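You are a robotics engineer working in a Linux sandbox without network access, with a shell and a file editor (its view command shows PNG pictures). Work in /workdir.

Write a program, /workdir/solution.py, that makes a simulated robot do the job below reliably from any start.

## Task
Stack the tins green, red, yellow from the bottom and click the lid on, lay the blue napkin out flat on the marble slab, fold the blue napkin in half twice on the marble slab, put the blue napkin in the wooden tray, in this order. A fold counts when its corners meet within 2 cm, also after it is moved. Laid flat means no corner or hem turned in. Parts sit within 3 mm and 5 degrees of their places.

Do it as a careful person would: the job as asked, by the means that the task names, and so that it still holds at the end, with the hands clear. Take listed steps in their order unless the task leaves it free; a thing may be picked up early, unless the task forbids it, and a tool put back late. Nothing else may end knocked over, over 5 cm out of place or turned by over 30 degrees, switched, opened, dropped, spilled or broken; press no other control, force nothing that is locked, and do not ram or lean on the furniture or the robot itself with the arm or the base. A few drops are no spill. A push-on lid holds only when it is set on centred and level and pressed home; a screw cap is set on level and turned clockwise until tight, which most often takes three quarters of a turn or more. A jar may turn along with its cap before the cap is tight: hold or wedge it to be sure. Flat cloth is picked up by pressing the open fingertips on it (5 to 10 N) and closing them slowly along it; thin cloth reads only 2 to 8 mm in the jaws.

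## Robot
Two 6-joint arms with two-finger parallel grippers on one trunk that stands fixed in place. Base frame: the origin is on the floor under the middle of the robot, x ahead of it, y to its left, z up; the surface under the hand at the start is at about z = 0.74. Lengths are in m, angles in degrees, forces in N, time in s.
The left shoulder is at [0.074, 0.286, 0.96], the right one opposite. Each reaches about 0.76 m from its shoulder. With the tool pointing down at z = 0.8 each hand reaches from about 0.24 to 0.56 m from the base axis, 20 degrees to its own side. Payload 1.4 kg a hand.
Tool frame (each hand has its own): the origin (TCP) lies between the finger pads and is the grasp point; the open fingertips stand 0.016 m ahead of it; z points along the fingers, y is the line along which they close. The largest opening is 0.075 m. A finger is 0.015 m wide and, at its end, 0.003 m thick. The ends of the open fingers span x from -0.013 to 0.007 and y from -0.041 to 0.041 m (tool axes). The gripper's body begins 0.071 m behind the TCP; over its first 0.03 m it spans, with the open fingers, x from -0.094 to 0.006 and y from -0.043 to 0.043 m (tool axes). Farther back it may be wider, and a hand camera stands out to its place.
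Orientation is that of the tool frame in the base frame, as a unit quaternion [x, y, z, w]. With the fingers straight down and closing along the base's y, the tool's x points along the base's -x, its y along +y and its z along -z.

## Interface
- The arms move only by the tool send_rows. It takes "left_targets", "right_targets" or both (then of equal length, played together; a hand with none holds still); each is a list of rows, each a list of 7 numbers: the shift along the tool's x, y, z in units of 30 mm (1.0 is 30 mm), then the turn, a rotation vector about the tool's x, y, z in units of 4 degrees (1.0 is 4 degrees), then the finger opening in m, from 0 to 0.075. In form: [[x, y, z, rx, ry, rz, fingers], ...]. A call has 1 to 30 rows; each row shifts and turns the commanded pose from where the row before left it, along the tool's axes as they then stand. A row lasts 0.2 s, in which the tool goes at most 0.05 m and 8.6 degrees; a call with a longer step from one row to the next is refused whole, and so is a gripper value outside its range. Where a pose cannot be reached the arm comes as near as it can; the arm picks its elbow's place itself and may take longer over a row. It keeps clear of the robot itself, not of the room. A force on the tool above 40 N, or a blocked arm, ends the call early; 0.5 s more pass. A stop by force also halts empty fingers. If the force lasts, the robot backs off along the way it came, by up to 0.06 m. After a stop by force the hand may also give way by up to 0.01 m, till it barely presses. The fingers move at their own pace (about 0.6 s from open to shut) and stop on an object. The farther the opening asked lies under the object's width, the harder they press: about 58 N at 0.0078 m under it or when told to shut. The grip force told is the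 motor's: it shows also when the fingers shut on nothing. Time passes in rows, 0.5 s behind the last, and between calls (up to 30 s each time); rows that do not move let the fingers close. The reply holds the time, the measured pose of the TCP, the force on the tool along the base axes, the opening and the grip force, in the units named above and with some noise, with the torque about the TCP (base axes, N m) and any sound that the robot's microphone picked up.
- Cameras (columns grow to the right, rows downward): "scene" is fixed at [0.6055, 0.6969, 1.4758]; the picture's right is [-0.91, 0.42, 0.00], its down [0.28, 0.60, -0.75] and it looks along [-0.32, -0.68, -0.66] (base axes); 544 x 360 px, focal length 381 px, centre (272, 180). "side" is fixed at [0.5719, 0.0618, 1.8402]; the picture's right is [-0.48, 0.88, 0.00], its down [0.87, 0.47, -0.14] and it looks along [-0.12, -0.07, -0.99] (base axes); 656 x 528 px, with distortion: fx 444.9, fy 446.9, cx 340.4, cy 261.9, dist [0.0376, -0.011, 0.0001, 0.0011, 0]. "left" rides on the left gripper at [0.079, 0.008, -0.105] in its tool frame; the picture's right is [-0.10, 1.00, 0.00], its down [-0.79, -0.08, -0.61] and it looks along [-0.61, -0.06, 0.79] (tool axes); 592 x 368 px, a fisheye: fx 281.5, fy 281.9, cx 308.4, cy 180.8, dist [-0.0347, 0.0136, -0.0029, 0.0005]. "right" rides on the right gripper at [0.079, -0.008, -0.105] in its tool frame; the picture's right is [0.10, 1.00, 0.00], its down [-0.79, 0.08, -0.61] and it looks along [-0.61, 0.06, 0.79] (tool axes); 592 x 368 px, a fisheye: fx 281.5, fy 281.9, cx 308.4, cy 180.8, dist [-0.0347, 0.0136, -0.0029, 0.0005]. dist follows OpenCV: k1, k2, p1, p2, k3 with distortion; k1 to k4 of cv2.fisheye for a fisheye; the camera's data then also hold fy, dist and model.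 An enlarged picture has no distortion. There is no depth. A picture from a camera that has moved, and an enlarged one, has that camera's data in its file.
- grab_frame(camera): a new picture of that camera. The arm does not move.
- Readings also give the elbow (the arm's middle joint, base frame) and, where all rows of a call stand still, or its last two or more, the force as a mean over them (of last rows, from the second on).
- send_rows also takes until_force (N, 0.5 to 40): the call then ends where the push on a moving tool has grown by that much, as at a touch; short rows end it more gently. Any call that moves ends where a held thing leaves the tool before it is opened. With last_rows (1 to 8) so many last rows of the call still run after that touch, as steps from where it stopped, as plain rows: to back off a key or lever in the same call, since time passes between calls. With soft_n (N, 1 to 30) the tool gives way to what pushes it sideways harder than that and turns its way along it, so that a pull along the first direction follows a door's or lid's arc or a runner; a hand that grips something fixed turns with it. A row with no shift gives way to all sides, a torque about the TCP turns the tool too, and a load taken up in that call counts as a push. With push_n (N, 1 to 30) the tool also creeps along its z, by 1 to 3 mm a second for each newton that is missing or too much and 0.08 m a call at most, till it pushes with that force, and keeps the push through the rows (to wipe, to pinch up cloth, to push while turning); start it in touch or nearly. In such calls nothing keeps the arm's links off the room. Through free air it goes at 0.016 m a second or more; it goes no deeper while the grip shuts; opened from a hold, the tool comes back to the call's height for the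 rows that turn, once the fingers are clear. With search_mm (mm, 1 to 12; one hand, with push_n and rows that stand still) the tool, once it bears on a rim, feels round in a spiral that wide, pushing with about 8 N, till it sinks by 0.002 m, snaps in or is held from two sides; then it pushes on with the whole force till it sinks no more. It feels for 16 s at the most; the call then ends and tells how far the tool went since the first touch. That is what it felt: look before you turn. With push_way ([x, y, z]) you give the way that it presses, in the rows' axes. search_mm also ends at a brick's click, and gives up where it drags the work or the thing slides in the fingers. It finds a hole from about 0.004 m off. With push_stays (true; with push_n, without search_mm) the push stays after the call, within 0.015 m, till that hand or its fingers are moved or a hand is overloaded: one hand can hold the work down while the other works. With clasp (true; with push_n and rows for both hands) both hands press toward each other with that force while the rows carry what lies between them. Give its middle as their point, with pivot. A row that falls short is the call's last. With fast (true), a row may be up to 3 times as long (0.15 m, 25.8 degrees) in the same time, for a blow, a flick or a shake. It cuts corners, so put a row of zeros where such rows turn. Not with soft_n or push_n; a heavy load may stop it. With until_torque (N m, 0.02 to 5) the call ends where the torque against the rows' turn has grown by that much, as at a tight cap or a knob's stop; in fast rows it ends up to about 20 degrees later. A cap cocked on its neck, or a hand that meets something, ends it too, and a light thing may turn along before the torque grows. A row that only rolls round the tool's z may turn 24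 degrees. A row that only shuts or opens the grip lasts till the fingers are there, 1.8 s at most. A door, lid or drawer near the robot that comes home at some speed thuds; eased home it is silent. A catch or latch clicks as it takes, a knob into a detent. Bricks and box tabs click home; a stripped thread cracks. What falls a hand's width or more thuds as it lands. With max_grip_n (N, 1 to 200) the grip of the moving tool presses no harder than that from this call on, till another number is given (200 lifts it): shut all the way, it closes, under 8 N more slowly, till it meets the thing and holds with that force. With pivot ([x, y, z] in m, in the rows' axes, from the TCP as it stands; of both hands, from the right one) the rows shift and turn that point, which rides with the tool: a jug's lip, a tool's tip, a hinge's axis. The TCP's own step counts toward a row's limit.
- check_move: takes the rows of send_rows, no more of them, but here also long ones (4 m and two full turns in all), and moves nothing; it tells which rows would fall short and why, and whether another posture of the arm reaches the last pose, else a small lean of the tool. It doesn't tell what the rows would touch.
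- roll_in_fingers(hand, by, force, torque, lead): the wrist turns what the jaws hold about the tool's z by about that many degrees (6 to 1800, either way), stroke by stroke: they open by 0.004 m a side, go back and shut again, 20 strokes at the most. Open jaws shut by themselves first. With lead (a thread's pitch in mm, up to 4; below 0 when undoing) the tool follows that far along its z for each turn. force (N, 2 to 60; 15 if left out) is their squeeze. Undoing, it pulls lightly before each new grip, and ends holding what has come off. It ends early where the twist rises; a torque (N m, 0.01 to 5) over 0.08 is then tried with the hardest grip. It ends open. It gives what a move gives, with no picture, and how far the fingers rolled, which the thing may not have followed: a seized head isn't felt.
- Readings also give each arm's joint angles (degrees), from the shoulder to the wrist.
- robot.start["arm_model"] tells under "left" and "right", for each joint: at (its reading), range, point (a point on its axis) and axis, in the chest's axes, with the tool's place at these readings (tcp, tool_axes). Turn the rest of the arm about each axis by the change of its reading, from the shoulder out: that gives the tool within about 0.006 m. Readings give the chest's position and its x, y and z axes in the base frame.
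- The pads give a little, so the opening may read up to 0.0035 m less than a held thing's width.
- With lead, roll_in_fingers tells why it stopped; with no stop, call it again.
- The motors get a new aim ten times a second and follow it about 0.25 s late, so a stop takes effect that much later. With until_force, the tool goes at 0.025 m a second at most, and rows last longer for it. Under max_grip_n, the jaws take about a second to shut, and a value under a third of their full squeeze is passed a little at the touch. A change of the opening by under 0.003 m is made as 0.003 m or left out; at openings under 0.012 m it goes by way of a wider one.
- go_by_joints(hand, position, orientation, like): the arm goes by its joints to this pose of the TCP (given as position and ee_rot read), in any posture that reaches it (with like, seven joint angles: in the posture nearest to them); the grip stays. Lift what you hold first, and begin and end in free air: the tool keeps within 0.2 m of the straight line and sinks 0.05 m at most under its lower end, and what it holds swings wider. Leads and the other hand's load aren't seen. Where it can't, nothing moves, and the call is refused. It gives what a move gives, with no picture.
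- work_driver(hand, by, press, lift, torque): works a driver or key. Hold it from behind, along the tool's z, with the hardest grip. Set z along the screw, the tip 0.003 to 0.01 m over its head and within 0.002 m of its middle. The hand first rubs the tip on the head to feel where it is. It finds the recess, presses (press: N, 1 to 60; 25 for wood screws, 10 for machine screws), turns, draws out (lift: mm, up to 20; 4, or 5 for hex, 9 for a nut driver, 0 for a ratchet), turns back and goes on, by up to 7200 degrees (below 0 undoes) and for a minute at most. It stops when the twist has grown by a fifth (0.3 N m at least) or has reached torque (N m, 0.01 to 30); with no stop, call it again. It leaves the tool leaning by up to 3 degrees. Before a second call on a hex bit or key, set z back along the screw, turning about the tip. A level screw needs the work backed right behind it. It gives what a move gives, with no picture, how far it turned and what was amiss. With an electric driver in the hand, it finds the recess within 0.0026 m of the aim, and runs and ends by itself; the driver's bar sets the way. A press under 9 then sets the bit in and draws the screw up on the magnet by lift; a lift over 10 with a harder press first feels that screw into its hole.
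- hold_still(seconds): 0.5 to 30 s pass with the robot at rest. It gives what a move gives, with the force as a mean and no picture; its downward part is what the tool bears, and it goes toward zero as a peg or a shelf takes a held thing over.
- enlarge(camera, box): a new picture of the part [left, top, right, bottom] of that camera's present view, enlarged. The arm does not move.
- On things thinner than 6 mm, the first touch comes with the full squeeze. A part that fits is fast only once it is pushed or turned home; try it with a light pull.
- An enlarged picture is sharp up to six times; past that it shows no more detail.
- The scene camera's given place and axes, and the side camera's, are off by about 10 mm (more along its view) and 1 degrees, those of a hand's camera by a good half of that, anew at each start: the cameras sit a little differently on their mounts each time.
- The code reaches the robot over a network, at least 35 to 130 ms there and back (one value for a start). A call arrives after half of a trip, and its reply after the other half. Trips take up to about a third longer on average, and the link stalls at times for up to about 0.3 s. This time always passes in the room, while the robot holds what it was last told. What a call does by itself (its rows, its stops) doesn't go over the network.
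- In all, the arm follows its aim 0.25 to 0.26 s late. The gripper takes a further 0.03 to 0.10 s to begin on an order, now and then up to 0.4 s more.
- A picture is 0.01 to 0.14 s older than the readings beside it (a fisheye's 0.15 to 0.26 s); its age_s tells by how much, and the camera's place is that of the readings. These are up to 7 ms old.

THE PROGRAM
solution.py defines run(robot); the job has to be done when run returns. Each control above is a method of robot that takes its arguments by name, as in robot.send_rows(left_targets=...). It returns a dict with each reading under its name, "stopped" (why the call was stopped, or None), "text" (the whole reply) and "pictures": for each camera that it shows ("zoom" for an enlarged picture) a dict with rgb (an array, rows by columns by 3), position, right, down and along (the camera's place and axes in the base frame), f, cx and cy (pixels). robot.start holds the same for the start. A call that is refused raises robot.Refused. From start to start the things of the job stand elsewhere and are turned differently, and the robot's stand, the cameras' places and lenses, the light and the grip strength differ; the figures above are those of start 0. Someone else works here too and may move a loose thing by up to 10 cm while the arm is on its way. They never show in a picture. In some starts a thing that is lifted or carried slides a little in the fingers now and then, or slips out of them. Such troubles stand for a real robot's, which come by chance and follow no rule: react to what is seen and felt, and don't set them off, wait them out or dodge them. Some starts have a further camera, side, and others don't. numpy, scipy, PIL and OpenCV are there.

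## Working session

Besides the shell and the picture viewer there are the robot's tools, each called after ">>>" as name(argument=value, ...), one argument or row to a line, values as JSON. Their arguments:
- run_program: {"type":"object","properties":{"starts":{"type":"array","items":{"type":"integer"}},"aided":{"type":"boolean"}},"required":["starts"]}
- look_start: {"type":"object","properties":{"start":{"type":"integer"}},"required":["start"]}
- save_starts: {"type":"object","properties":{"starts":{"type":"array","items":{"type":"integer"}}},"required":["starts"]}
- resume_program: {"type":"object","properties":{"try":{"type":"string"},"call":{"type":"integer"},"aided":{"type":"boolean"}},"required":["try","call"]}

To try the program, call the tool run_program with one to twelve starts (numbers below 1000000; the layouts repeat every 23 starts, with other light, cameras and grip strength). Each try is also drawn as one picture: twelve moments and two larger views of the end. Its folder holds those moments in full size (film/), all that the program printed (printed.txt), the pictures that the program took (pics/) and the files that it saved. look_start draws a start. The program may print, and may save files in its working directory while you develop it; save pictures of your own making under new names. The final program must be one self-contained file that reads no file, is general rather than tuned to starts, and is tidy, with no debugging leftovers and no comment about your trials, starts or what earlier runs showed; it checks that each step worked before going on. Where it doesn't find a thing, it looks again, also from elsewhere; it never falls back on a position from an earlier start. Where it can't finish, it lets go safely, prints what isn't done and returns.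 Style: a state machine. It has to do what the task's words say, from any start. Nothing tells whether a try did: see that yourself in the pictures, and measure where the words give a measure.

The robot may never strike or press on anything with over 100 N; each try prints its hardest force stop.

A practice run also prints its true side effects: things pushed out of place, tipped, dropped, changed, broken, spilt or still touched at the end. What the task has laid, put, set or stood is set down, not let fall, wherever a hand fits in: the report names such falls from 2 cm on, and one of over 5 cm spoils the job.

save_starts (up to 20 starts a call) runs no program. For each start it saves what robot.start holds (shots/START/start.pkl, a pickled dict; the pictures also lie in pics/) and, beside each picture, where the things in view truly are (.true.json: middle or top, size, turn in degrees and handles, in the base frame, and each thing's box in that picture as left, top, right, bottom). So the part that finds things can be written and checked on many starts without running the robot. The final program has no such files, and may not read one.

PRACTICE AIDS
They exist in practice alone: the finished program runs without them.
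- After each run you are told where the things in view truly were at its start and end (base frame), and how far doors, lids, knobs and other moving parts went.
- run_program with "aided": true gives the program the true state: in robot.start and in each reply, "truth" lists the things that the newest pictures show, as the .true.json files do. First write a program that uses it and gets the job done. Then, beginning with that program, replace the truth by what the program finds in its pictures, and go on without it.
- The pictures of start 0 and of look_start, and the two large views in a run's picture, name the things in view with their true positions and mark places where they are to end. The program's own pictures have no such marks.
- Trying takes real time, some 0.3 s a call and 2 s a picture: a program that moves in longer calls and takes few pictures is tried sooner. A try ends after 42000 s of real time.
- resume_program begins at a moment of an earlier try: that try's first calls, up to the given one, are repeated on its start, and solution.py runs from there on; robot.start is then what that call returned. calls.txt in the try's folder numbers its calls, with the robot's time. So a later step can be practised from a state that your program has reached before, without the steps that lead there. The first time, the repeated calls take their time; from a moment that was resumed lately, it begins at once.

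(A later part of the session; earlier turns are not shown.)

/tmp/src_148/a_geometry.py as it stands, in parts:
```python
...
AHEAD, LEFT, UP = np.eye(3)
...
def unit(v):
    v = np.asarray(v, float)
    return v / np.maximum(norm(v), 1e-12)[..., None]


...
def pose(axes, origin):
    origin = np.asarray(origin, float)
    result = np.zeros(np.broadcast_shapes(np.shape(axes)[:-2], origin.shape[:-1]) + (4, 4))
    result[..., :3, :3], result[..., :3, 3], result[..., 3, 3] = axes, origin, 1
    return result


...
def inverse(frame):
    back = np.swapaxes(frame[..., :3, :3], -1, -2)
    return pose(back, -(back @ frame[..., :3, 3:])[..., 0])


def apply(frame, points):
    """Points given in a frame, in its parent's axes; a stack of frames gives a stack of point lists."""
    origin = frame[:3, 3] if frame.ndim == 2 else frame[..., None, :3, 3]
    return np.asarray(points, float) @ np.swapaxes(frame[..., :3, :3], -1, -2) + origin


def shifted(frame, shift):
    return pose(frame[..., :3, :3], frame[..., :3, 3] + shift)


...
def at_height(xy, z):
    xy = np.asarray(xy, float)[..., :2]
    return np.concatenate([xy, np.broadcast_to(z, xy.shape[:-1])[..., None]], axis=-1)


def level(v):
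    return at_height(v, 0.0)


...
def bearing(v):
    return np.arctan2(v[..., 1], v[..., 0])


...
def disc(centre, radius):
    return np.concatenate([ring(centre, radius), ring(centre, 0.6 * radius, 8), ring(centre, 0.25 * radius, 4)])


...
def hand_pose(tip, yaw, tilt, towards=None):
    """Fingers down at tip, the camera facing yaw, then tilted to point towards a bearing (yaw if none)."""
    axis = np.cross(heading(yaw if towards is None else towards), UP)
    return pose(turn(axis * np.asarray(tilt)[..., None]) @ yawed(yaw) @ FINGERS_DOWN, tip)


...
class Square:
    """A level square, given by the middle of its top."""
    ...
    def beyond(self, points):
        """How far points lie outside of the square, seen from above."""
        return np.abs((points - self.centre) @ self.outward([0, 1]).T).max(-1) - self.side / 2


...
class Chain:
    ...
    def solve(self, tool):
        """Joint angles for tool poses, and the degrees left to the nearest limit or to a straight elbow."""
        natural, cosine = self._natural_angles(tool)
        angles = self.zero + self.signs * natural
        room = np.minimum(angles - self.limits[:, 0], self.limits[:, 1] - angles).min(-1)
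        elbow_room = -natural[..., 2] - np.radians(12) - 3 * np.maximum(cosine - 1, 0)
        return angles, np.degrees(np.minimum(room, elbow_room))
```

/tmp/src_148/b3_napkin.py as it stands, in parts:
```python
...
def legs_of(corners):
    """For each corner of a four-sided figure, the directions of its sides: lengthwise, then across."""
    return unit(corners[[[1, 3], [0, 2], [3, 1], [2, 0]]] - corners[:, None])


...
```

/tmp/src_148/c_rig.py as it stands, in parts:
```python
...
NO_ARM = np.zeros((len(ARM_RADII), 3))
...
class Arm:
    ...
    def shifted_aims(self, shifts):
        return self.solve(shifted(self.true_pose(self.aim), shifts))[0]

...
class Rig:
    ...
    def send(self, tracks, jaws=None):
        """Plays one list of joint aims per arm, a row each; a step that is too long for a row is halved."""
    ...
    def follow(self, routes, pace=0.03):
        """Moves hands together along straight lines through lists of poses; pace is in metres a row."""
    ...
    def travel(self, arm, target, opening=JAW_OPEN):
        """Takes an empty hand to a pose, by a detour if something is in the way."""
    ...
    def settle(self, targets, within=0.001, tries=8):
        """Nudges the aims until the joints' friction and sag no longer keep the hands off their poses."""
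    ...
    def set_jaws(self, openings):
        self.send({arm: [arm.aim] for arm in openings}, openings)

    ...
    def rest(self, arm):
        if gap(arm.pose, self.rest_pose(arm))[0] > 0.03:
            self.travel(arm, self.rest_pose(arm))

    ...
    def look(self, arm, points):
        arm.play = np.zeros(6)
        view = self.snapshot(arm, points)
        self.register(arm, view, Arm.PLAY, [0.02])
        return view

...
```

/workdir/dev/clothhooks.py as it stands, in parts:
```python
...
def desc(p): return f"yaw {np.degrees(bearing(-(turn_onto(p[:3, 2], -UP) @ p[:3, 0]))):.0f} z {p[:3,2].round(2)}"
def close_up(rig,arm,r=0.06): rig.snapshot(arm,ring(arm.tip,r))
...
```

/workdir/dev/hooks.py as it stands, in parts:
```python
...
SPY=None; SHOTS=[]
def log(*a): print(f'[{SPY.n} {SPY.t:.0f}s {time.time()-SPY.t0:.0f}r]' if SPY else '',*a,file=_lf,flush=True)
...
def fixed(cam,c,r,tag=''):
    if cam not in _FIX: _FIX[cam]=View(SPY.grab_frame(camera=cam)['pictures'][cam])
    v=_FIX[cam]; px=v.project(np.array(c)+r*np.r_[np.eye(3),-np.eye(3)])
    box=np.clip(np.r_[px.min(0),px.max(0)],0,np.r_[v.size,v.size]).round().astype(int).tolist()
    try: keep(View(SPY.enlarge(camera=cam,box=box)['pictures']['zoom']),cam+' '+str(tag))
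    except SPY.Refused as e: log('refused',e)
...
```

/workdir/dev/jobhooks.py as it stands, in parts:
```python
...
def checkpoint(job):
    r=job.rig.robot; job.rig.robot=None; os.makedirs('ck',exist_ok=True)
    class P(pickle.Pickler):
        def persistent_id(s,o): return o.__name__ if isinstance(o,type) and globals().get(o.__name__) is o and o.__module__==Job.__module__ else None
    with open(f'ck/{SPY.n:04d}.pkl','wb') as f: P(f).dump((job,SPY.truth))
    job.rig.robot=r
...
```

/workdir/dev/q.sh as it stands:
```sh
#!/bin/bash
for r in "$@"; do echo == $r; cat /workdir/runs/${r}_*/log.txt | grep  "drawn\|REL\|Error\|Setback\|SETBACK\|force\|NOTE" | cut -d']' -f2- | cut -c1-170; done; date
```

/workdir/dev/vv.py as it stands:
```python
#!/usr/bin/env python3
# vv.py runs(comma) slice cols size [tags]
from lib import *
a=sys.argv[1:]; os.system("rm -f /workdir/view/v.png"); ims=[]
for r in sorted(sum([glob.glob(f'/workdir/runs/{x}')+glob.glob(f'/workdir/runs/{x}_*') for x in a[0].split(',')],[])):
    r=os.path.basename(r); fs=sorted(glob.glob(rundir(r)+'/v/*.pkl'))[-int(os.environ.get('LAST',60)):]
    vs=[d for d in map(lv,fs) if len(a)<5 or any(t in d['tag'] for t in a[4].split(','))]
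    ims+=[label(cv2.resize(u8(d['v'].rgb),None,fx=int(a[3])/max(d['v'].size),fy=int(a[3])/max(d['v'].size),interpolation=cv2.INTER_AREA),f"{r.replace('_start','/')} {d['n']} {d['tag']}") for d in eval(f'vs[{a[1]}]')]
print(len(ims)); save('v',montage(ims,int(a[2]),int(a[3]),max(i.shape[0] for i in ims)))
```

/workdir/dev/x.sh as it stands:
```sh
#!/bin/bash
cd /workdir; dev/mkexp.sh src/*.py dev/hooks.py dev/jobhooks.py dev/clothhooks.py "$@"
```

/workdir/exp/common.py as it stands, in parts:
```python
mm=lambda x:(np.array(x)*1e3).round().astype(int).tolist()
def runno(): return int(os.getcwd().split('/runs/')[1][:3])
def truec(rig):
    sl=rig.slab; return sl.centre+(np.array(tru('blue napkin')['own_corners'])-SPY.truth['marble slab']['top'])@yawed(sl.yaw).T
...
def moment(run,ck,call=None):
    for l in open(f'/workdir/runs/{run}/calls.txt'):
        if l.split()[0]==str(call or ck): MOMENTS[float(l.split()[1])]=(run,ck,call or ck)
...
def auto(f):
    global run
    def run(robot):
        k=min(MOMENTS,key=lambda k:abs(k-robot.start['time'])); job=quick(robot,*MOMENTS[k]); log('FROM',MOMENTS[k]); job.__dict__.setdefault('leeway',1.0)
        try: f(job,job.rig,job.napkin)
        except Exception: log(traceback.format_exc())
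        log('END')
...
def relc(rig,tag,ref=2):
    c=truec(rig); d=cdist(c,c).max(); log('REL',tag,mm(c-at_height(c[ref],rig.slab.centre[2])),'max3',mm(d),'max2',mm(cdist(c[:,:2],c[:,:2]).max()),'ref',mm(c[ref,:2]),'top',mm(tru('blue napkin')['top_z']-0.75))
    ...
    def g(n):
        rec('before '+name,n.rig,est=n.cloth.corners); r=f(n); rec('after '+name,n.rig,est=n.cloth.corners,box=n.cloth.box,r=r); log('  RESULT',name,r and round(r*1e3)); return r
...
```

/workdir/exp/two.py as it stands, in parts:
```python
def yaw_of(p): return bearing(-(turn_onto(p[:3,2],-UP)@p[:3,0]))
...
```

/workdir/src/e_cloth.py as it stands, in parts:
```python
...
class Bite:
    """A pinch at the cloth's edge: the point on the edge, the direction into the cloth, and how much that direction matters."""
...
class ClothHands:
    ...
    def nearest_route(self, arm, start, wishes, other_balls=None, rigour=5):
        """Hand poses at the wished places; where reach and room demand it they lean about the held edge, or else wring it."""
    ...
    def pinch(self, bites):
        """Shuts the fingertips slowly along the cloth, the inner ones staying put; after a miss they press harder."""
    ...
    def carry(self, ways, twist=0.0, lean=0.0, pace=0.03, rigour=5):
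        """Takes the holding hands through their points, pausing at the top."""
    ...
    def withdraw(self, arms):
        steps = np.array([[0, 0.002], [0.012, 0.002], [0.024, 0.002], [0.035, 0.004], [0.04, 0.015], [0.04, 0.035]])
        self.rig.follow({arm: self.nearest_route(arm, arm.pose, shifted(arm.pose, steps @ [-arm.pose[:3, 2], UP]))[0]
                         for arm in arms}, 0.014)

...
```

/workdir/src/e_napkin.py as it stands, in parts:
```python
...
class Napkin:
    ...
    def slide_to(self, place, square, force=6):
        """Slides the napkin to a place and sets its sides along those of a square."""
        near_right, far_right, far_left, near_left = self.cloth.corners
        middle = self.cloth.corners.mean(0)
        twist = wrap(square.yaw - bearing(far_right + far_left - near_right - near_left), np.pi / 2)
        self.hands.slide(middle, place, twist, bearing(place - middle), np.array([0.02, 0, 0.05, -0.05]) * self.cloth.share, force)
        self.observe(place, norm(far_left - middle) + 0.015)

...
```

```bash
cd /workdir/dev && ./q.sh 178; python3 vv.py 178 : 5 380
```

```text
== 178
 REL hang [[0, 0, 42], [-6, 5, 47], [16, -5, 354], [13, -5, 353]] max3 312 max2 24 ref [419, 100] top 355
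 NOTE [118, 0, 21] [-1.19 -0.89 -1.86] [1.92 1.14 1.16]
 REL half [[0, 0, 3], [7, 16, 4], [28, 128, 182], [24, 128, 182]] max3 222 max2 131 ref [411, 143] top 184
 REL hang [[0, 0, 40], [-8, 7, 44], [18, 8, 351], [15, 8, 351]] max3 312 max2 26 ref [411, 91] top 353
 NOTE [123, 2, 18] [ 0.57  0.89 -1.38] [1.4  1.67 1.34]
 REL half [[0, 0, 3], [9, 20, 4], [23, 141, 182], [20, 142, 181]] max3 229 max2 143 ref [405, 132] top 183
 REL hang [[0, 0, 41], [-8, 7, 46], [21, 9, 352], [17, 9, 351]] max3 312 max2 29 ref [408, 89] top 353
 NOTE [125, 0, 17] [-0.14  0.77 -1.01] [1.83 1.99 1.05]
 REL half [[0, 0, 2], [8, 20, 4], [23, 150, 180], [20, 151, 180]] max3 234 max2 152 ref [407, 121] top 180
 REL dragged [[0, 0, 2], [7, 18, 5], [23, 170, 176], [19, 170, 176]] max3 244 max2 172 ref [408, 133] top 178
 REL raised [[0, 0, 1], [5, 19, 2], [37, 59, 266], [34, 60, 266]] max3 274 max2 70 ref [394, 205] top 271
 REL raised2 [[0, 0, 1], [5, 35, 4], [19, 35, 293], [16, 36, 293]] max3 295 max2 40 ref [410, 246] top 294
 REL reverse [[0, 0, 1], [-8, 9, 1], [19, -170, 175], [16, -169, 174]] max3 251 max2 181 ref [409, 254] top 178
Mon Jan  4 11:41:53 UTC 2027
10
```

View /workdir/view/v.png

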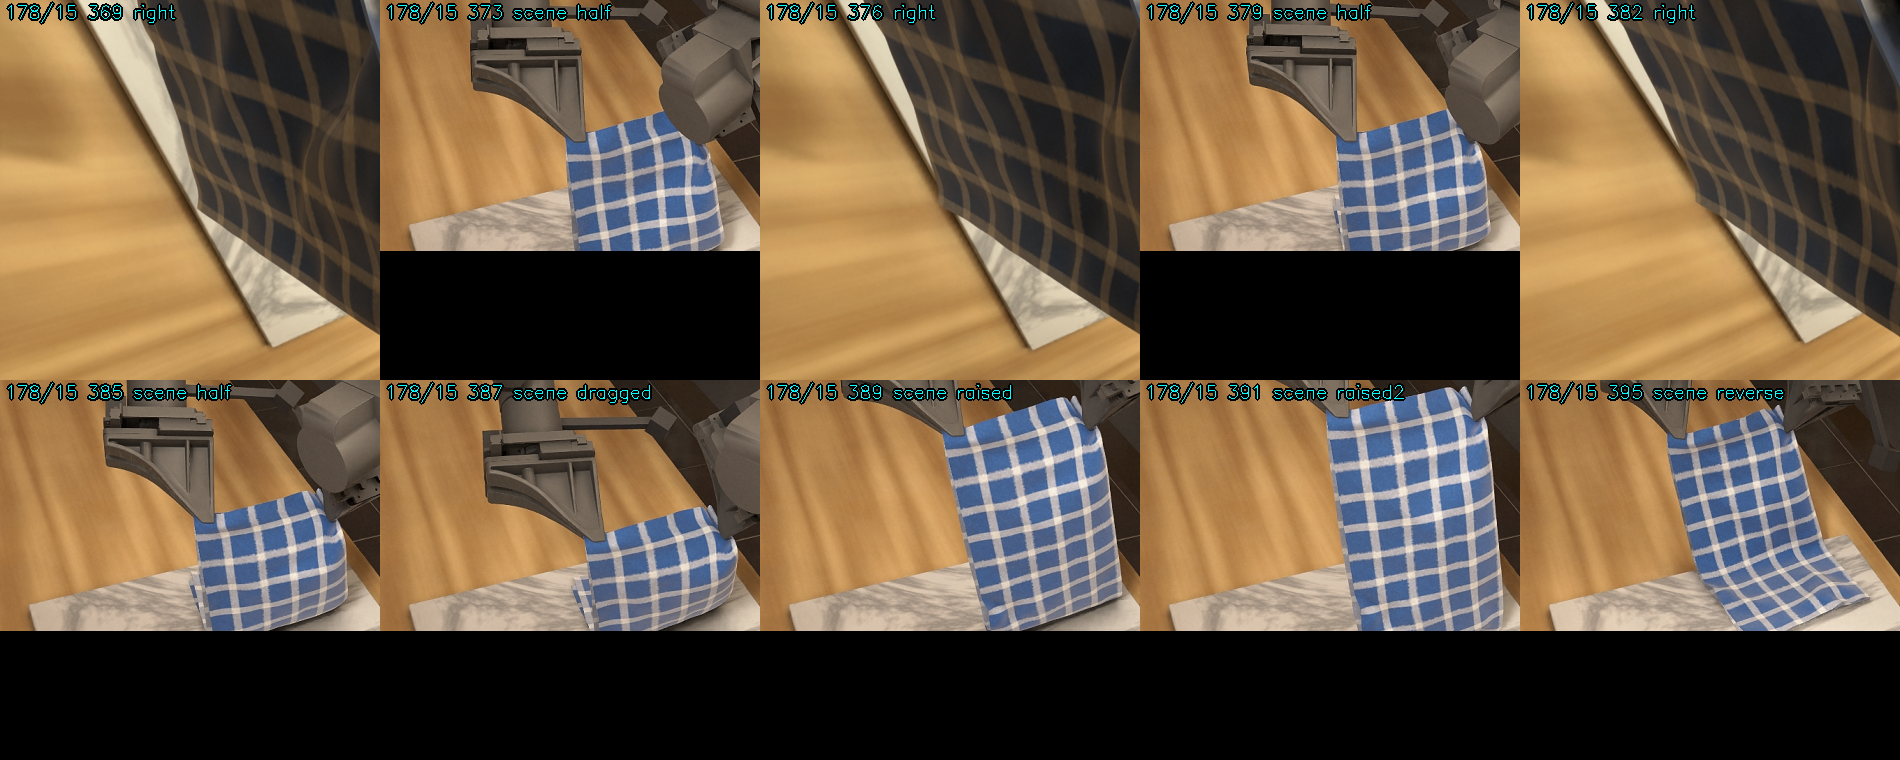

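```bash
cd /workdir && cat > exp/k.py <<'EOF'
moment('177_start15',366)
def f(job,rig,n):
    h=n.hands; sl=rig.slab.centre; L,R=arms=rig.arms
    e=np.array([0.37,sl[1]-0.185,sl[2]])
    side={R:np.array([0.054,0,0]),L:np.array([-0.068,0,-0.025])}
    def go(way,lean=0,pace=0.03): h.carry({a:e+side[a]+np.array(way)@[LEFT,UP] for a in arms},0.0,lean,pace,30)
    def note(t): fixed('scene',e+[0.03,0.03,0.03],0.09,t); relc(rig,t,0)
    for i,(z,s) in enumerate([(0.26,0.07),(0.21,0.135),(0.17,0.17)]):
        go([[0.1,0.3],[-0.1,0.33]][i==0:])
        go([[-0.03,0.26],[s-0.06,z]][i==0:]); note('table'); go([[s+0.03,z]],0,0.02); note('slab')
auto(f)
EOF
dev/x.sh exp/common.py exp/two.py exp/k.py
```

```text
(no output)
```

>>> resume_program(
  try="177_start15",
  call=366,
  aided=true,
)

```text
start 15: the program ran to its end; ended at 545 s after 22 calls; force stops 0; side effects: lunch napkin is still touched; picture: runs/179_start15/film.png
truly, at the start (base frame, m): green tiffin tin middle [0.295, 0.54, 0.763], turned -90.0 degrees; red tiffin tin middle [0.307, 0.056, 0.763], turned -113.0 degrees; yellow tiffin tin middle [0.277, 0.66, 0.763], turned 119.0 degrees; tiffin lid middle [0.272, -0.083, 0.754], turned 131.0 degrees; blue napkin middle [0.556, 0.024, 0.76], its own corners [[0.559, 0.053, 0.741], [0.631, -0.002, 0.742], [0.59, 0.061, 0.778], [0.464, 0.024, 0.741]], 21% lying open; marble slab top [0.41, 0.29, 0.75], turned -90.0 degrees; lunch tray top [0.468, 0.6, 0.745], turned -89.0 degrees; wooden tray middle [0.468, 0.6, 0.751], turned -89.0 degrees
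truly, at the end (base frame, m): green tiffin tin middle [0.295, 0.54, 0.763], turned -90.0 degrees; red tiffin tin middle [0.295, 0.541, 0.803], turned -43.0 degrees; yellow tiffin tin middle [0.295, 0.542, 0.843], turned 121.0 degrees; tiffin lid middle [0.295, 0.542, 0.874], turned -148.0 degrees; blue napkin middle [0.355, 0.248, 0.809], its own corners [[0.408, 0.112, 0.753], [0.413, 0.124, 0.754], [0.43, 0.288, 0.934], [0.427, 0.289, 0.933]], 30% lying open; marble slab top [0.41, 0.29, 0.75], turned -90.0 degrees; lunch tray top [0.468, 0.6, 0.745], turned -89.0 degrees; wooden tray middle [0.468, 0.6, 0.751], turned -89.0 degrees
```

```bash
cd /workdir/dev && ./q.sh 179; python3 vv.py 179 : 6 320
```

```text
== 179
 REL table [[0, 0, -9], [5, 17, -7], [9, 35, 273], [5, 35, 273]] max3 284 max2 36 ref [427, 69] top 273
 REL slab [[0, 0, 3], [4, 10, 3], [21, 51, 271], [18, 51, 271]] max3 274 max2 55 ref [415, 141] top 271
 REL table [[0, 0, -8], [3, 14, -6], [13, 118, 219], [10, 118, 218]] max3 256 max2 119 ref [422, 48] top 219
 REL slab [[0, 0, 3], [6, 13, 5], [25, 131, 224], [21, 132, 223]] max3 258 max2 134 ref [409, 125] top 224
 REL table [[0, 0, -7], [4, 15, -6], [6, 156, 181], [3, 157, 180]] max3 244 max2 157 ref [426, 42] top 181
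 REL slab [[0, 0, 3], [5, 12, 4], [22, 176, 184], [19, 177, 183]] max3 253 max2 178 ref [409, 114] top 184
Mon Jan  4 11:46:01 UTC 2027
6
```

View /workdir/view/v.png

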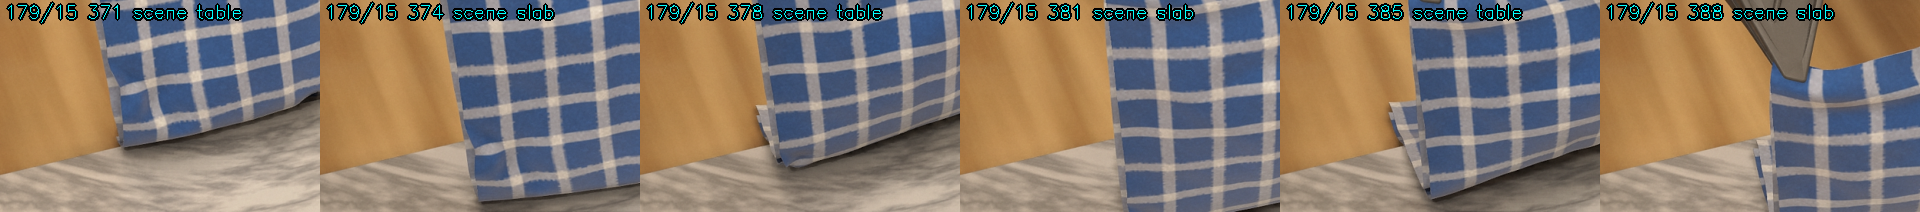

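```bash
cd /workdir && grep -h "shut" runs/16[89]_*/log.txt runs/174_*/log.txt; cat >> exp/two.py <<'EOF'
def knife(h,arm,start,goal,inward,w=0.04,bite=0.025,lam=1.08):
    rig=h.rig; R=hand_pose(start,bearing(inward)-np.pi/2,lam,bearing(inward)); n=R[:3,1]*np.sign(R[2,1])
    pts=np.r_[start+np.array([[-0.03,0.05],[-0.015,0.012],[-0.015,0.003],[bite,0.003]])@[inward,UP],[goal+bite*inward+0.003*UP]]; P=pose(R[:3,:3],pts+w/2*n)
    st=lambda i:log('NOTE',mm(arm.tip-P[i,:3,3]),arm.force)
    rig.travel(arm,P[0],w); rig.follow({arm:P[1:3]},0.015); rig.settle({arm:P[2]},0.0015,2); st(2); close_up(rig,arm,0.06)
    rig.send({arm:arm.shifted_aims(np.linspace(0,pts[3]-pts[2],5)[1:])}); st(3); close_up(rig,arm,0.06)
    rig.send({arm:arm.shifted_aims(np.linspace(0,pts[4]-pts[3],9)[1:])}); st(4); rig.settle({arm:P[4]},0.002,2); st(4); close_up(rig,arm,0.06); h.holders.append(arm)
    shut=np.array([0.25,0.5,1]); rig.send({arm:arm.shifted_aims(-shut[:,None]*w/2*n)},{arm:(1-shut)*w}); close_up(rig,arm,0.06)
    log('NOTE in hand',mm(apply(inverse(arm.pose),truec(rig))[2:]),arm.opening,mm(arm.tip-goal))
EOF
cat > exp/k.py <<'EOF'
moment('140_start15',329); moment('121_start15',322)
def f(job,rig,n):
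    r=runno(); h=n.hands; c=n.cloth.corners; sl=rig.slab.centre; L,R=arms=rig.arms
    G=legs_of(c); log('NOTE',mm(truec(rig)-c[1]))
    for d in(3,1.5,4.5):
        try: h.pinch({L:Bite(c[0]+0.024*G[0][1],G[0][0],20.0,0.021,np.radians(d),lambda poses,yaws:10*np.maximum(0.4+poses[:,1,2],0))}); break
        except Setback: pass
    assert h.holders; close_up(rig,L); E=L.tip
    h.carry({L:[E+[0.012,0,0.045]]},0,0,0.015,100)
    knife(h,R,c[0]+0.068*G[0][0],c[1]+0.024*G[1][0],G[1][1]); fixed('scene',c[:2].mean(0),0.1,'held'); checkpoint(job)
    e=np.array([c[1,0],sl[1]-0.185,sl[2]]); off={R:level(R.tip-c[1]),L:level(E-c[1])}; log('NOTE',[mm(o) for o in off.values()])
    def shot(t,z=0,rr=0.15): fixed('scene',e+[-0.07,0.07,z],rr,t); relc(rig,t,2); log('NOTE',[(mm(a.tip-e),desc(a.pose)) for a in arms])
    def go(way,lean=0,pace=0.03):
        way=np.array(way); h.carry({a:e+off[a]*AHEAD+way[:,:2]@[LEFT,UP]+off[a][1]*(np.sin(way[:,2:])*LEFT-np.cos(way[:,2:])*UP) for a in arms},0.0,lean,pace,30)
    go([[0.04,0.09,0.8],[0.04,0.18,0.5],[0.0,0.28,0.2],[-0.07,0.35,0]],-0.55); shot('hang',0.17,0.2)
    go([[-0.01,0.28,0],[0.06,0.24,-0.1],[0.15,0.222,-0.2]]); rig.look(R,disc(e+[-0.05,0.04,0],0.09)); relc(rig,'half',2); checkpoint(job)
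    t=truec(rig); low=t[t[:,2].argsort()[:2]].mean(0); log('NOTE low',mm(low-e)); e[:2]=low[:2]
    go([[0.13,0.15,0],[0.105,0.11,0.4],[0.06,0.065,0.9],[0.02,0.025,1.3],[0,0.004,1.57]],0.5,0.02); shot('down',0,0.11)
    h.holders=[]; rig.set_jaws(dict.fromkeys(arms,0.012)); h.withdraw(arms)
    for a in arms: rig.rest(a)
    shot('released',0,0.11)
auto(f)
EOF
dev/x.sh exp/common.py exp/two.py exp/k.py
```

```text
[357 500s 33r]   shut [1.4]
[357 500s 36r]   shut [1.8]
[357 500s 36r]   shut [0.0]
```

>>> resume_program(
  try="140_start15",
  call=329,
  aided=true,
)

```text
start 15: the program ran to its end; ended at 518 s after 42 calls; force stops 0; side effects: none; picture: runs/180_start15/film.png
truly, at the start (base frame, m): green tiffin tin middle [0.295, 0.54, 0.763], turned -90.0 degrees; red tiffin tin middle [0.307, 0.056, 0.763], turned -113.0 degrees; yellow tiffin tin middle [0.277, 0.66, 0.763], turned 119.0 degrees; tiffin lid middle [0.272, -0.083, 0.754], turned 131.0 degrees; blue napkin middle [0.556, 0.024, 0.76], its own corners [[0.559, 0.053, 0.741], [0.631, -0.002, 0.742], [0.59, 0.061, 0.778], [0.464, 0.024, 0.741]], 21% lying open; marble slab top [0.41, 0.29, 0.75], turned -90.0 degrees; lunch tray top [0.468, 0.6, 0.745], turned -89.0 degrees; wooden tray middle [0.468, 0.6, 0.751], turned -89.0 degrees
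truly, at the end (base frame, m): green tiffin tin middle [0.295, 0.54, 0.763], turned -90.0 degrees; red tiffin tin middle [0.295, 0.541, 0.803], turned -43.0 degrees; yellow tiffin tin middle [0.295, 0.542, 0.843], turned 121.0 degrees; tiffin lid middle [0.295, 0.542, 0.874], turned -148.0 degrees; blue napkin middle [0.411, 0.212, 0.755], its own corners [[0.475, 0.118, 0.751], [0.498, 0.145, 0.756], [0.483, 0.14, 0.752], [0.488, 0.158, 0.754]], 28% lying open; marble slab top [0.41, 0.29, 0.75], turned -90.0 degrees; lunch tray top [0.468, 0.6, 0.745], turned -89.0 degrees; wooden tray middle [0.468, 0.6, 0.751], turned -89.0 degrees
```

```bash
cd /workdir/dev && ./q.sh 180; python3 vv.py 180 : 5 380
```

```text
== 180
 NOTE [[4, 314, 1], [9, 310, 1], [0, 2, 3], [-6, 4, 2]]
   drawn [('left', 2.1, [16, -3, 4], 'yaw -90 z [ 0.07 -0.39 -0.92]')]
 NOTE [0, -1, 0] [-2.4 -2.7  0.9]
 NOTE [-1, -2, 0] [-3.3 -2.8  2.9]
 NOTE [-1, 0, 1] [-4.6 -3.4  2.3]
 NOTE [-1, 0, 1] [-4.6 -3.4  2.3]
 NOTE in hand [[-26, -1, -29], [-16, -1, -15]] 0.0018 [1, 26, 5]
 NOTE [[-23, 26, 0], [-134, 19, 0]]
 REL hang [[0, 4, 31], [16, 6, 56], [0, 0, 353], [-6, 10, 341]] max3 322 max2 22 ref [464, 16] top 353
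 NOTE [([-129, -70, 328], 'yaw -89 z [ 0.07 -0.8  -0.59]'), ([-24, -67, 326], 'yaw -5 z [ 0.15  0.68 -0.72]')]
 REL half [[7, -93, 1], [29, -66, 6], [0, 0, 219], [-6, 13, 209]] max3 237 max2 107 ref [461, 223] top 219
 NOTE low [18, 37, 4]
 REL down [[-12, -31, 1], [12, -4, 6], [0, 0, 31], [-7, 10, 21]] max3 46 max2 41 ref [483, 150] top 31
 NOTE [([-127, 18, 7], 'yaw -82 z [-0.02 -0.43 -0.9 ]'), ([-22, 29, 10], 'yaw 0 z [ 0.03  0.71 -0.7 ]')]
 REL released [[-8, -22, 1], [15, 5, 6], [0, 0, 2], [5, 18, 4]] max3 42 max2 42 ref [484, 142] top 23
 NOTE [([-212, 329, 277], 'yaw 40 z [ 0.29  0.25 -0.92]'), ([-210, -614, 281], 'yaw -41 z [ 0.31 -0.25 -0.92]')]
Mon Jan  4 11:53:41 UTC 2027
10
```

View /workdir/view/v.png

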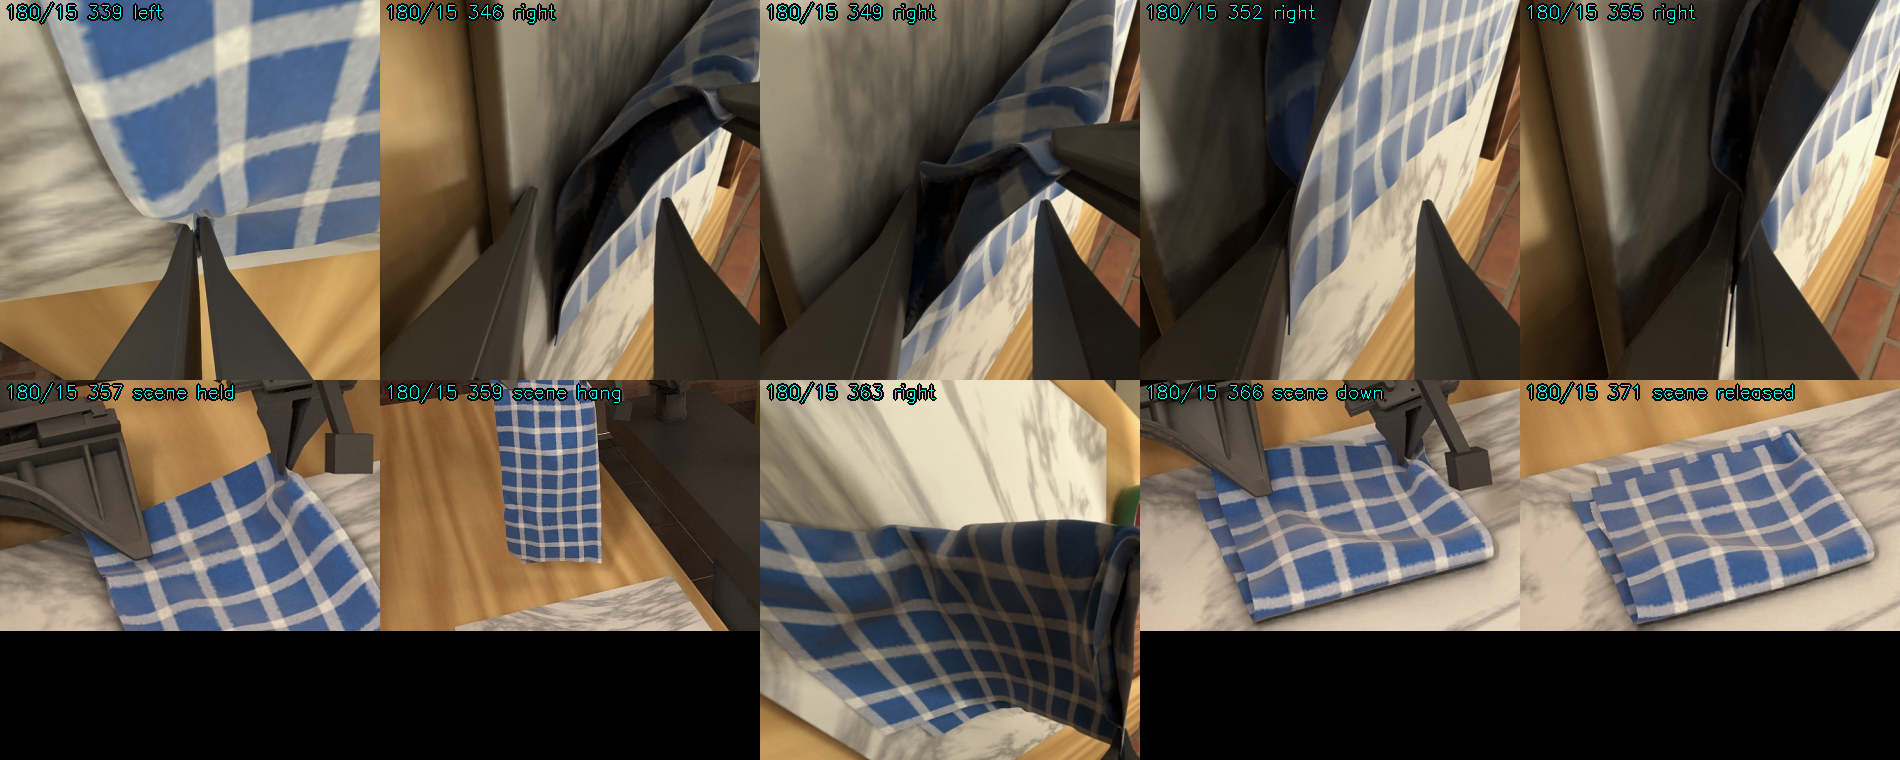

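```bash
cd /workdir && cp exp/k.py exp/z2.py; cat >> exp/two.py <<'EOF'
def scoop(h,arm,edge,inward,w=0.03,bite=0.021,lam=1.08):
    rig=h.rig; R=hand_pose(edge,bearing(inward)-np.pi/2,lam,bearing(inward)); n=R[:3,1]*np.sign(R[2,1]); ov=rig.slab.beyond(edge); log('NOTE overhang',mm(ov))
    pts=at_height(edge,rig.table)+np.array([[-0.02,0.05],[-0.012,0.012],[-0.012,0.002],[ov-0.002,0.002],[ov-0.002,0.016],[bite,0.015]])@[inward,UP]; P=pose(R[:3,:3],pts+w/2*n)
    st=lambda i:log('NOTE',mm(arm.tip-P[i,:3,3]),arm.force)
    rig.travel(arm,P[0],w); rig.follow({arm:P[1:3]},0.015); rig.settle({arm:P[2]},0.0012,3)
    rig.send({arm:arm.shifted_aims(np.r_[np.linspace(pts[2],pts[3],4)[1:],np.linspace(pts[3],pts[4],3)]-pts[2])}); st(4); rig.settle({arm:P[4]},0.0015,3); st(4)
    rig.send({arm:arm.shifted_aims(np.linspace(0,pts[5]-pts[4],3)[1:])}); st(5); close_up(rig,arm,0.06); h.holders.append(arm)
    shut=np.array([0.25,0.5,1]); rig.send({arm:arm.shifted_aims(-shut[:,None]*w/2*n)},{arm:(1-shut)*w}); close_up(rig,arm,0.06)
    log('NOTE in hand',mm(apply(inverse(arm.pose),truec(rig))[2:]),arm.opening,mm(arm.tip-edge))
def routes2(h,wishes,rigour):
    plans=[]
    for order in itertools.permutations(wishes):
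        routes,total,balls={},0.0,NO_ARM
        for arm in order:
            routes[arm],cost=h.nearest_route(arm,arm.pose,wishes[arm],balls,rigour)
            total,balls=total+cost,arm.balls(arm.solve(routes[arm])[0],0.025)[:,None]
        plans.append((routes,total))
    routes,total=min(plans,key=lambda p:p[1]); log('NOTE cost',round(total,1),*[[desc(p) for p in r[[len(r)//2,-1]]] for r in routes.values()]); assert np.isfinite(total); return routes
def crease_pinch(h,L,c):
    G=legs_of(c)
    for d in(3,1.5,4.5):
        try: return h.pinch({L:Bite(c[0]+0.022*G[0][1],G[0][0],20.0,0.021,np.radians(d),lambda poses,yaws:10*np.maximum(0.3+poses[:,1,2],0)+10*(yaws>0))})
        except Setback: pass
    assert 0
def fold_over(job,c,drag=0.1):
    rig=job.rig; h=job.napkin.hands; L,R=arms=rig.arms; G=legs_of(c); base={R:c[1],L:c[0]}; g={R:G[1],L:G[0]}
    off={a:level(a.tip-base[a])@np.linalg.pinv(g[a]) for a in arms}; log('NOTE off',[mm(o) for o in off.values()]); on=unit(c[2:].sum(0)-c[:2].sum(0)); y0=yaw_of(L.pose); b=bearing(on)
    def wishes(ends,way):
        s,z,t=np.array(way).T; pts={a:ends[a]+off[a][0]*g[a][0]+np.outer(s+off[a][1]*np.cos(np.pi*t),on)+np.outer(z-off[a][1]*np.sin(np.pi*t),UP) for a in arms}
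        return {R:hand_pose(pts[R],b-np.pi/2+0*t,1.08-1.7*t,b+0*t),L:hand_pose(pts[L],y0+3.0*t,0.35+0.4*np.sin(np.pi*t),b-np.pi+np.pi/2*np.minimum(2*t,1))}
    def shot(t,p,rr): fixed('scene',p,rr,t); relc(rig,t,1)
    rig.follow(routes2(h,wishes(base,[[-0.02,0.035,0.08],[-0.04,0.07,0.17],[-0.04,0.11,0.28],[0.0,0.14,0.4],[0.05,0.14,0.5],[0.09,0.115,0.6]]),2),0.025); shot('hang',c.mean(0)+[0,-0.07,0.06],0.14)
    t=truec(rig); c2=c+level(t[:2].mean(0)-c[2]); log('NOTE dragged',mm(c2[0]-c[0])); rig.look(R,disc(c2[2],0.07)); checkpoint(job)
    rig.follow(routes2(h,wishes({R:c2[2],L:c2[3]},[[-0.09,0.09,0.68],[-0.06,0.06,0.78],[-0.03,0.03,0.9],[0,0.005,1]]),2),0.015); p=c2[2:].mean(0)-0.06*on; shot('down',p,0.11); checkpoint(job)
    log('NOTE',mm(R.tip-c2[2]),mm(L.tip-c2[3])); close_up(rig,R,0.07)
    h.holders=[]; rig.set_jaws(dict.fromkeys(arms,0.012)); out={R:on,L:unit(on-1.5*AHEAD)}
    rig.follow({a:h.nearest_route(a,a.pose,shifted(a.pose,np.array([[0.01,0.006],[0.025,0.008],[0.04,0.008],[0.04,0.04]])@[out[a],UP]))[0] for a in arms},0.012)
    for a in arms: rig.rest(a)
    shot('released',p,0.11)
EOF
cat > exp/k.py <<'EOF'
moment('140_start15',329); moment('121_start15',322)
def f(job,rig,n):
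    r=runno(); h=n.hands; sl=rig.slab.centre; L,R=arms=rig.arms
    n.slide_to(np.array([0.36,sl[1]-0.185+0.155-0.01,sl[2]]),Square(sl,rig.slab.yaw-0.12,0.3)); checkpoint(job); log('NOTE ck',SPY.n)
    c=n.cloth.corners; G=legs_of(c); log('NOTE',mm(truec(rig)-c[1]),mm(rig.slab.beyond(c))); rig.rest(L)
    scoop(h,R,c[1]+0.024*G[1][0],G[1][1]); crease_pinch(h,L,c); checkpoint(job); log('NOTE ck',SPY.n)
    fold_over(job,c)
auto(f)
EOF
dev/x.sh exp/common.py exp/two.py exp/k.py
```

```text
(no output)
```

>>> resume_program(
  try="140_start15",
  call=329,
  aided=true,
)

```text
start 15: the program ran to its end; ended at 540 s after 49 calls; force stops 0; side effects: none; picture: runs/181_start15/film.png
truly, at the start (base frame, m): green tiffin tin middle [0.295, 0.54, 0.763], turned -90.0 degrees; red tiffin tin middle [0.307, 0.056, 0.763], turned -113.0 degrees; yellow tiffin tin middle [0.277, 0.66, 0.763], turned 119.0 degrees; tiffin lid middle [0.272, -0.083, 0.754], turned 131.0 degrees; blue napkin middle [0.556, 0.024, 0.76], its own corners [[0.559, 0.053, 0.741], [0.631, -0.002, 0.742], [0.59, 0.061, 0.778], [0.464, 0.024, 0.741]], 21% lying open; marble slab top [0.41, 0.29, 0.75], turned -90.0 degrees; lunch tray top [0.468, 0.6, 0.745], turned -89.0 degrees; wooden tray middle [0.468, 0.6, 0.751], turned -89.0 degrees
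truly, at the end (base frame, m): green tiffin tin middle [0.295, 0.54, 0.763], turned -90.0 degrees; red tiffin tin middle [0.295, 0.541, 0.803], turned -43.0 degrees; yellow tiffin tin middle [0.295, 0.542, 0.843], turned 121.0 degrees; tiffin lid middle [0.295, 0.542, 0.874], turned -148.0 degrees; blue napkin middle [0.343, 0.273, 0.754], its own corners [[0.431, 0.339, 0.751], [0.435, 0.335, 0.751], [0.427, 0.326, 0.762], [0.425, 0.323, 0.762]], 26% lying open; marble slab top [0.41, 0.29, 0.75], turned -90.0 degrees; lunch tray top [0.468, 0.6, 0.745], turned -89.0 degrees; wooden tray middle [0.468, 0.6, 0.751], turned -89.0 degrees
```

```bash
cd /workdir/dev && sed -i 's/c1-170/c1-200/' q.sh; ./q.sh 181; python3 vv.py 181 -7: 4 440
```

```text
== 181
 NOTE ck 343
 NOTE [[34, 307, 1], [39, 302, 1], [0, -1, 1], [-6, 1, 0]] [1, 13, -79, -56]
 NOTE overhang 11
 NOTE [-3, -2, -5] [ 5.7  2.4 -5.8]
 NOTE [0, 0, 0] [ 0.1 -0.7 -1.2]
 NOTE [4, 2, 9] [-5.8 -4.5  3.7]
 NOTE in hand [[-9, 0, -8], [-6, 1, -9]] 0.0018 [5, 24, 13]
   drawn [('left', 2.4, [16, -7, 5], 'yaw -95 z [ 0.03 -0.4  -0.91]')]
 NOTE ck 364
 NOTE off [[23, 17], [22, 24]]
 NOTE cost 18.0 ['yaw -30 z [ 0.26 -0.41 -0.88]', 'yaw -0 z [ 0.41 -0.19 -0.89]'] ['yaw -8 z [ 0.11  0.75 -0.66]', 'yaw -11 z [ 0.21  0.65 -0.73]']
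 REL hang [[-5, 4, 1], [0, 0, 1], [-7, -158, 105], [-10, -159, 106]] max3 194 max2 163 ref [430, 329] top 107
 NOTE dragged [-33, -67, 0]
 NOTE cost 29.2 ['yaw 58 z [ 0.21 -0.05 -0.98]', 'yaw 70 z [ 0.12 -0.01 -0.99]'] ['yaw -7 z [ 0.29  0.6  -0.74]', 'yaw -14 z [ 0.36  0.6  -0.71]']
 REL down [[-4, 4, 1], [0, 0, 1], [-16, -34, 21], [-20, -34, 21]] max3 46 max2 41 ref [433, 335] top 28
 NOTE [-18, -19, 13] [24, -20, 8]
 REL released [[-4, 4, 1], [0, 0, 1], [-8, -9, 12], [-10, -12, 12]] max3 20 max2 17 ref [436, 337] top 17
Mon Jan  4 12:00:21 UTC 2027
7
```

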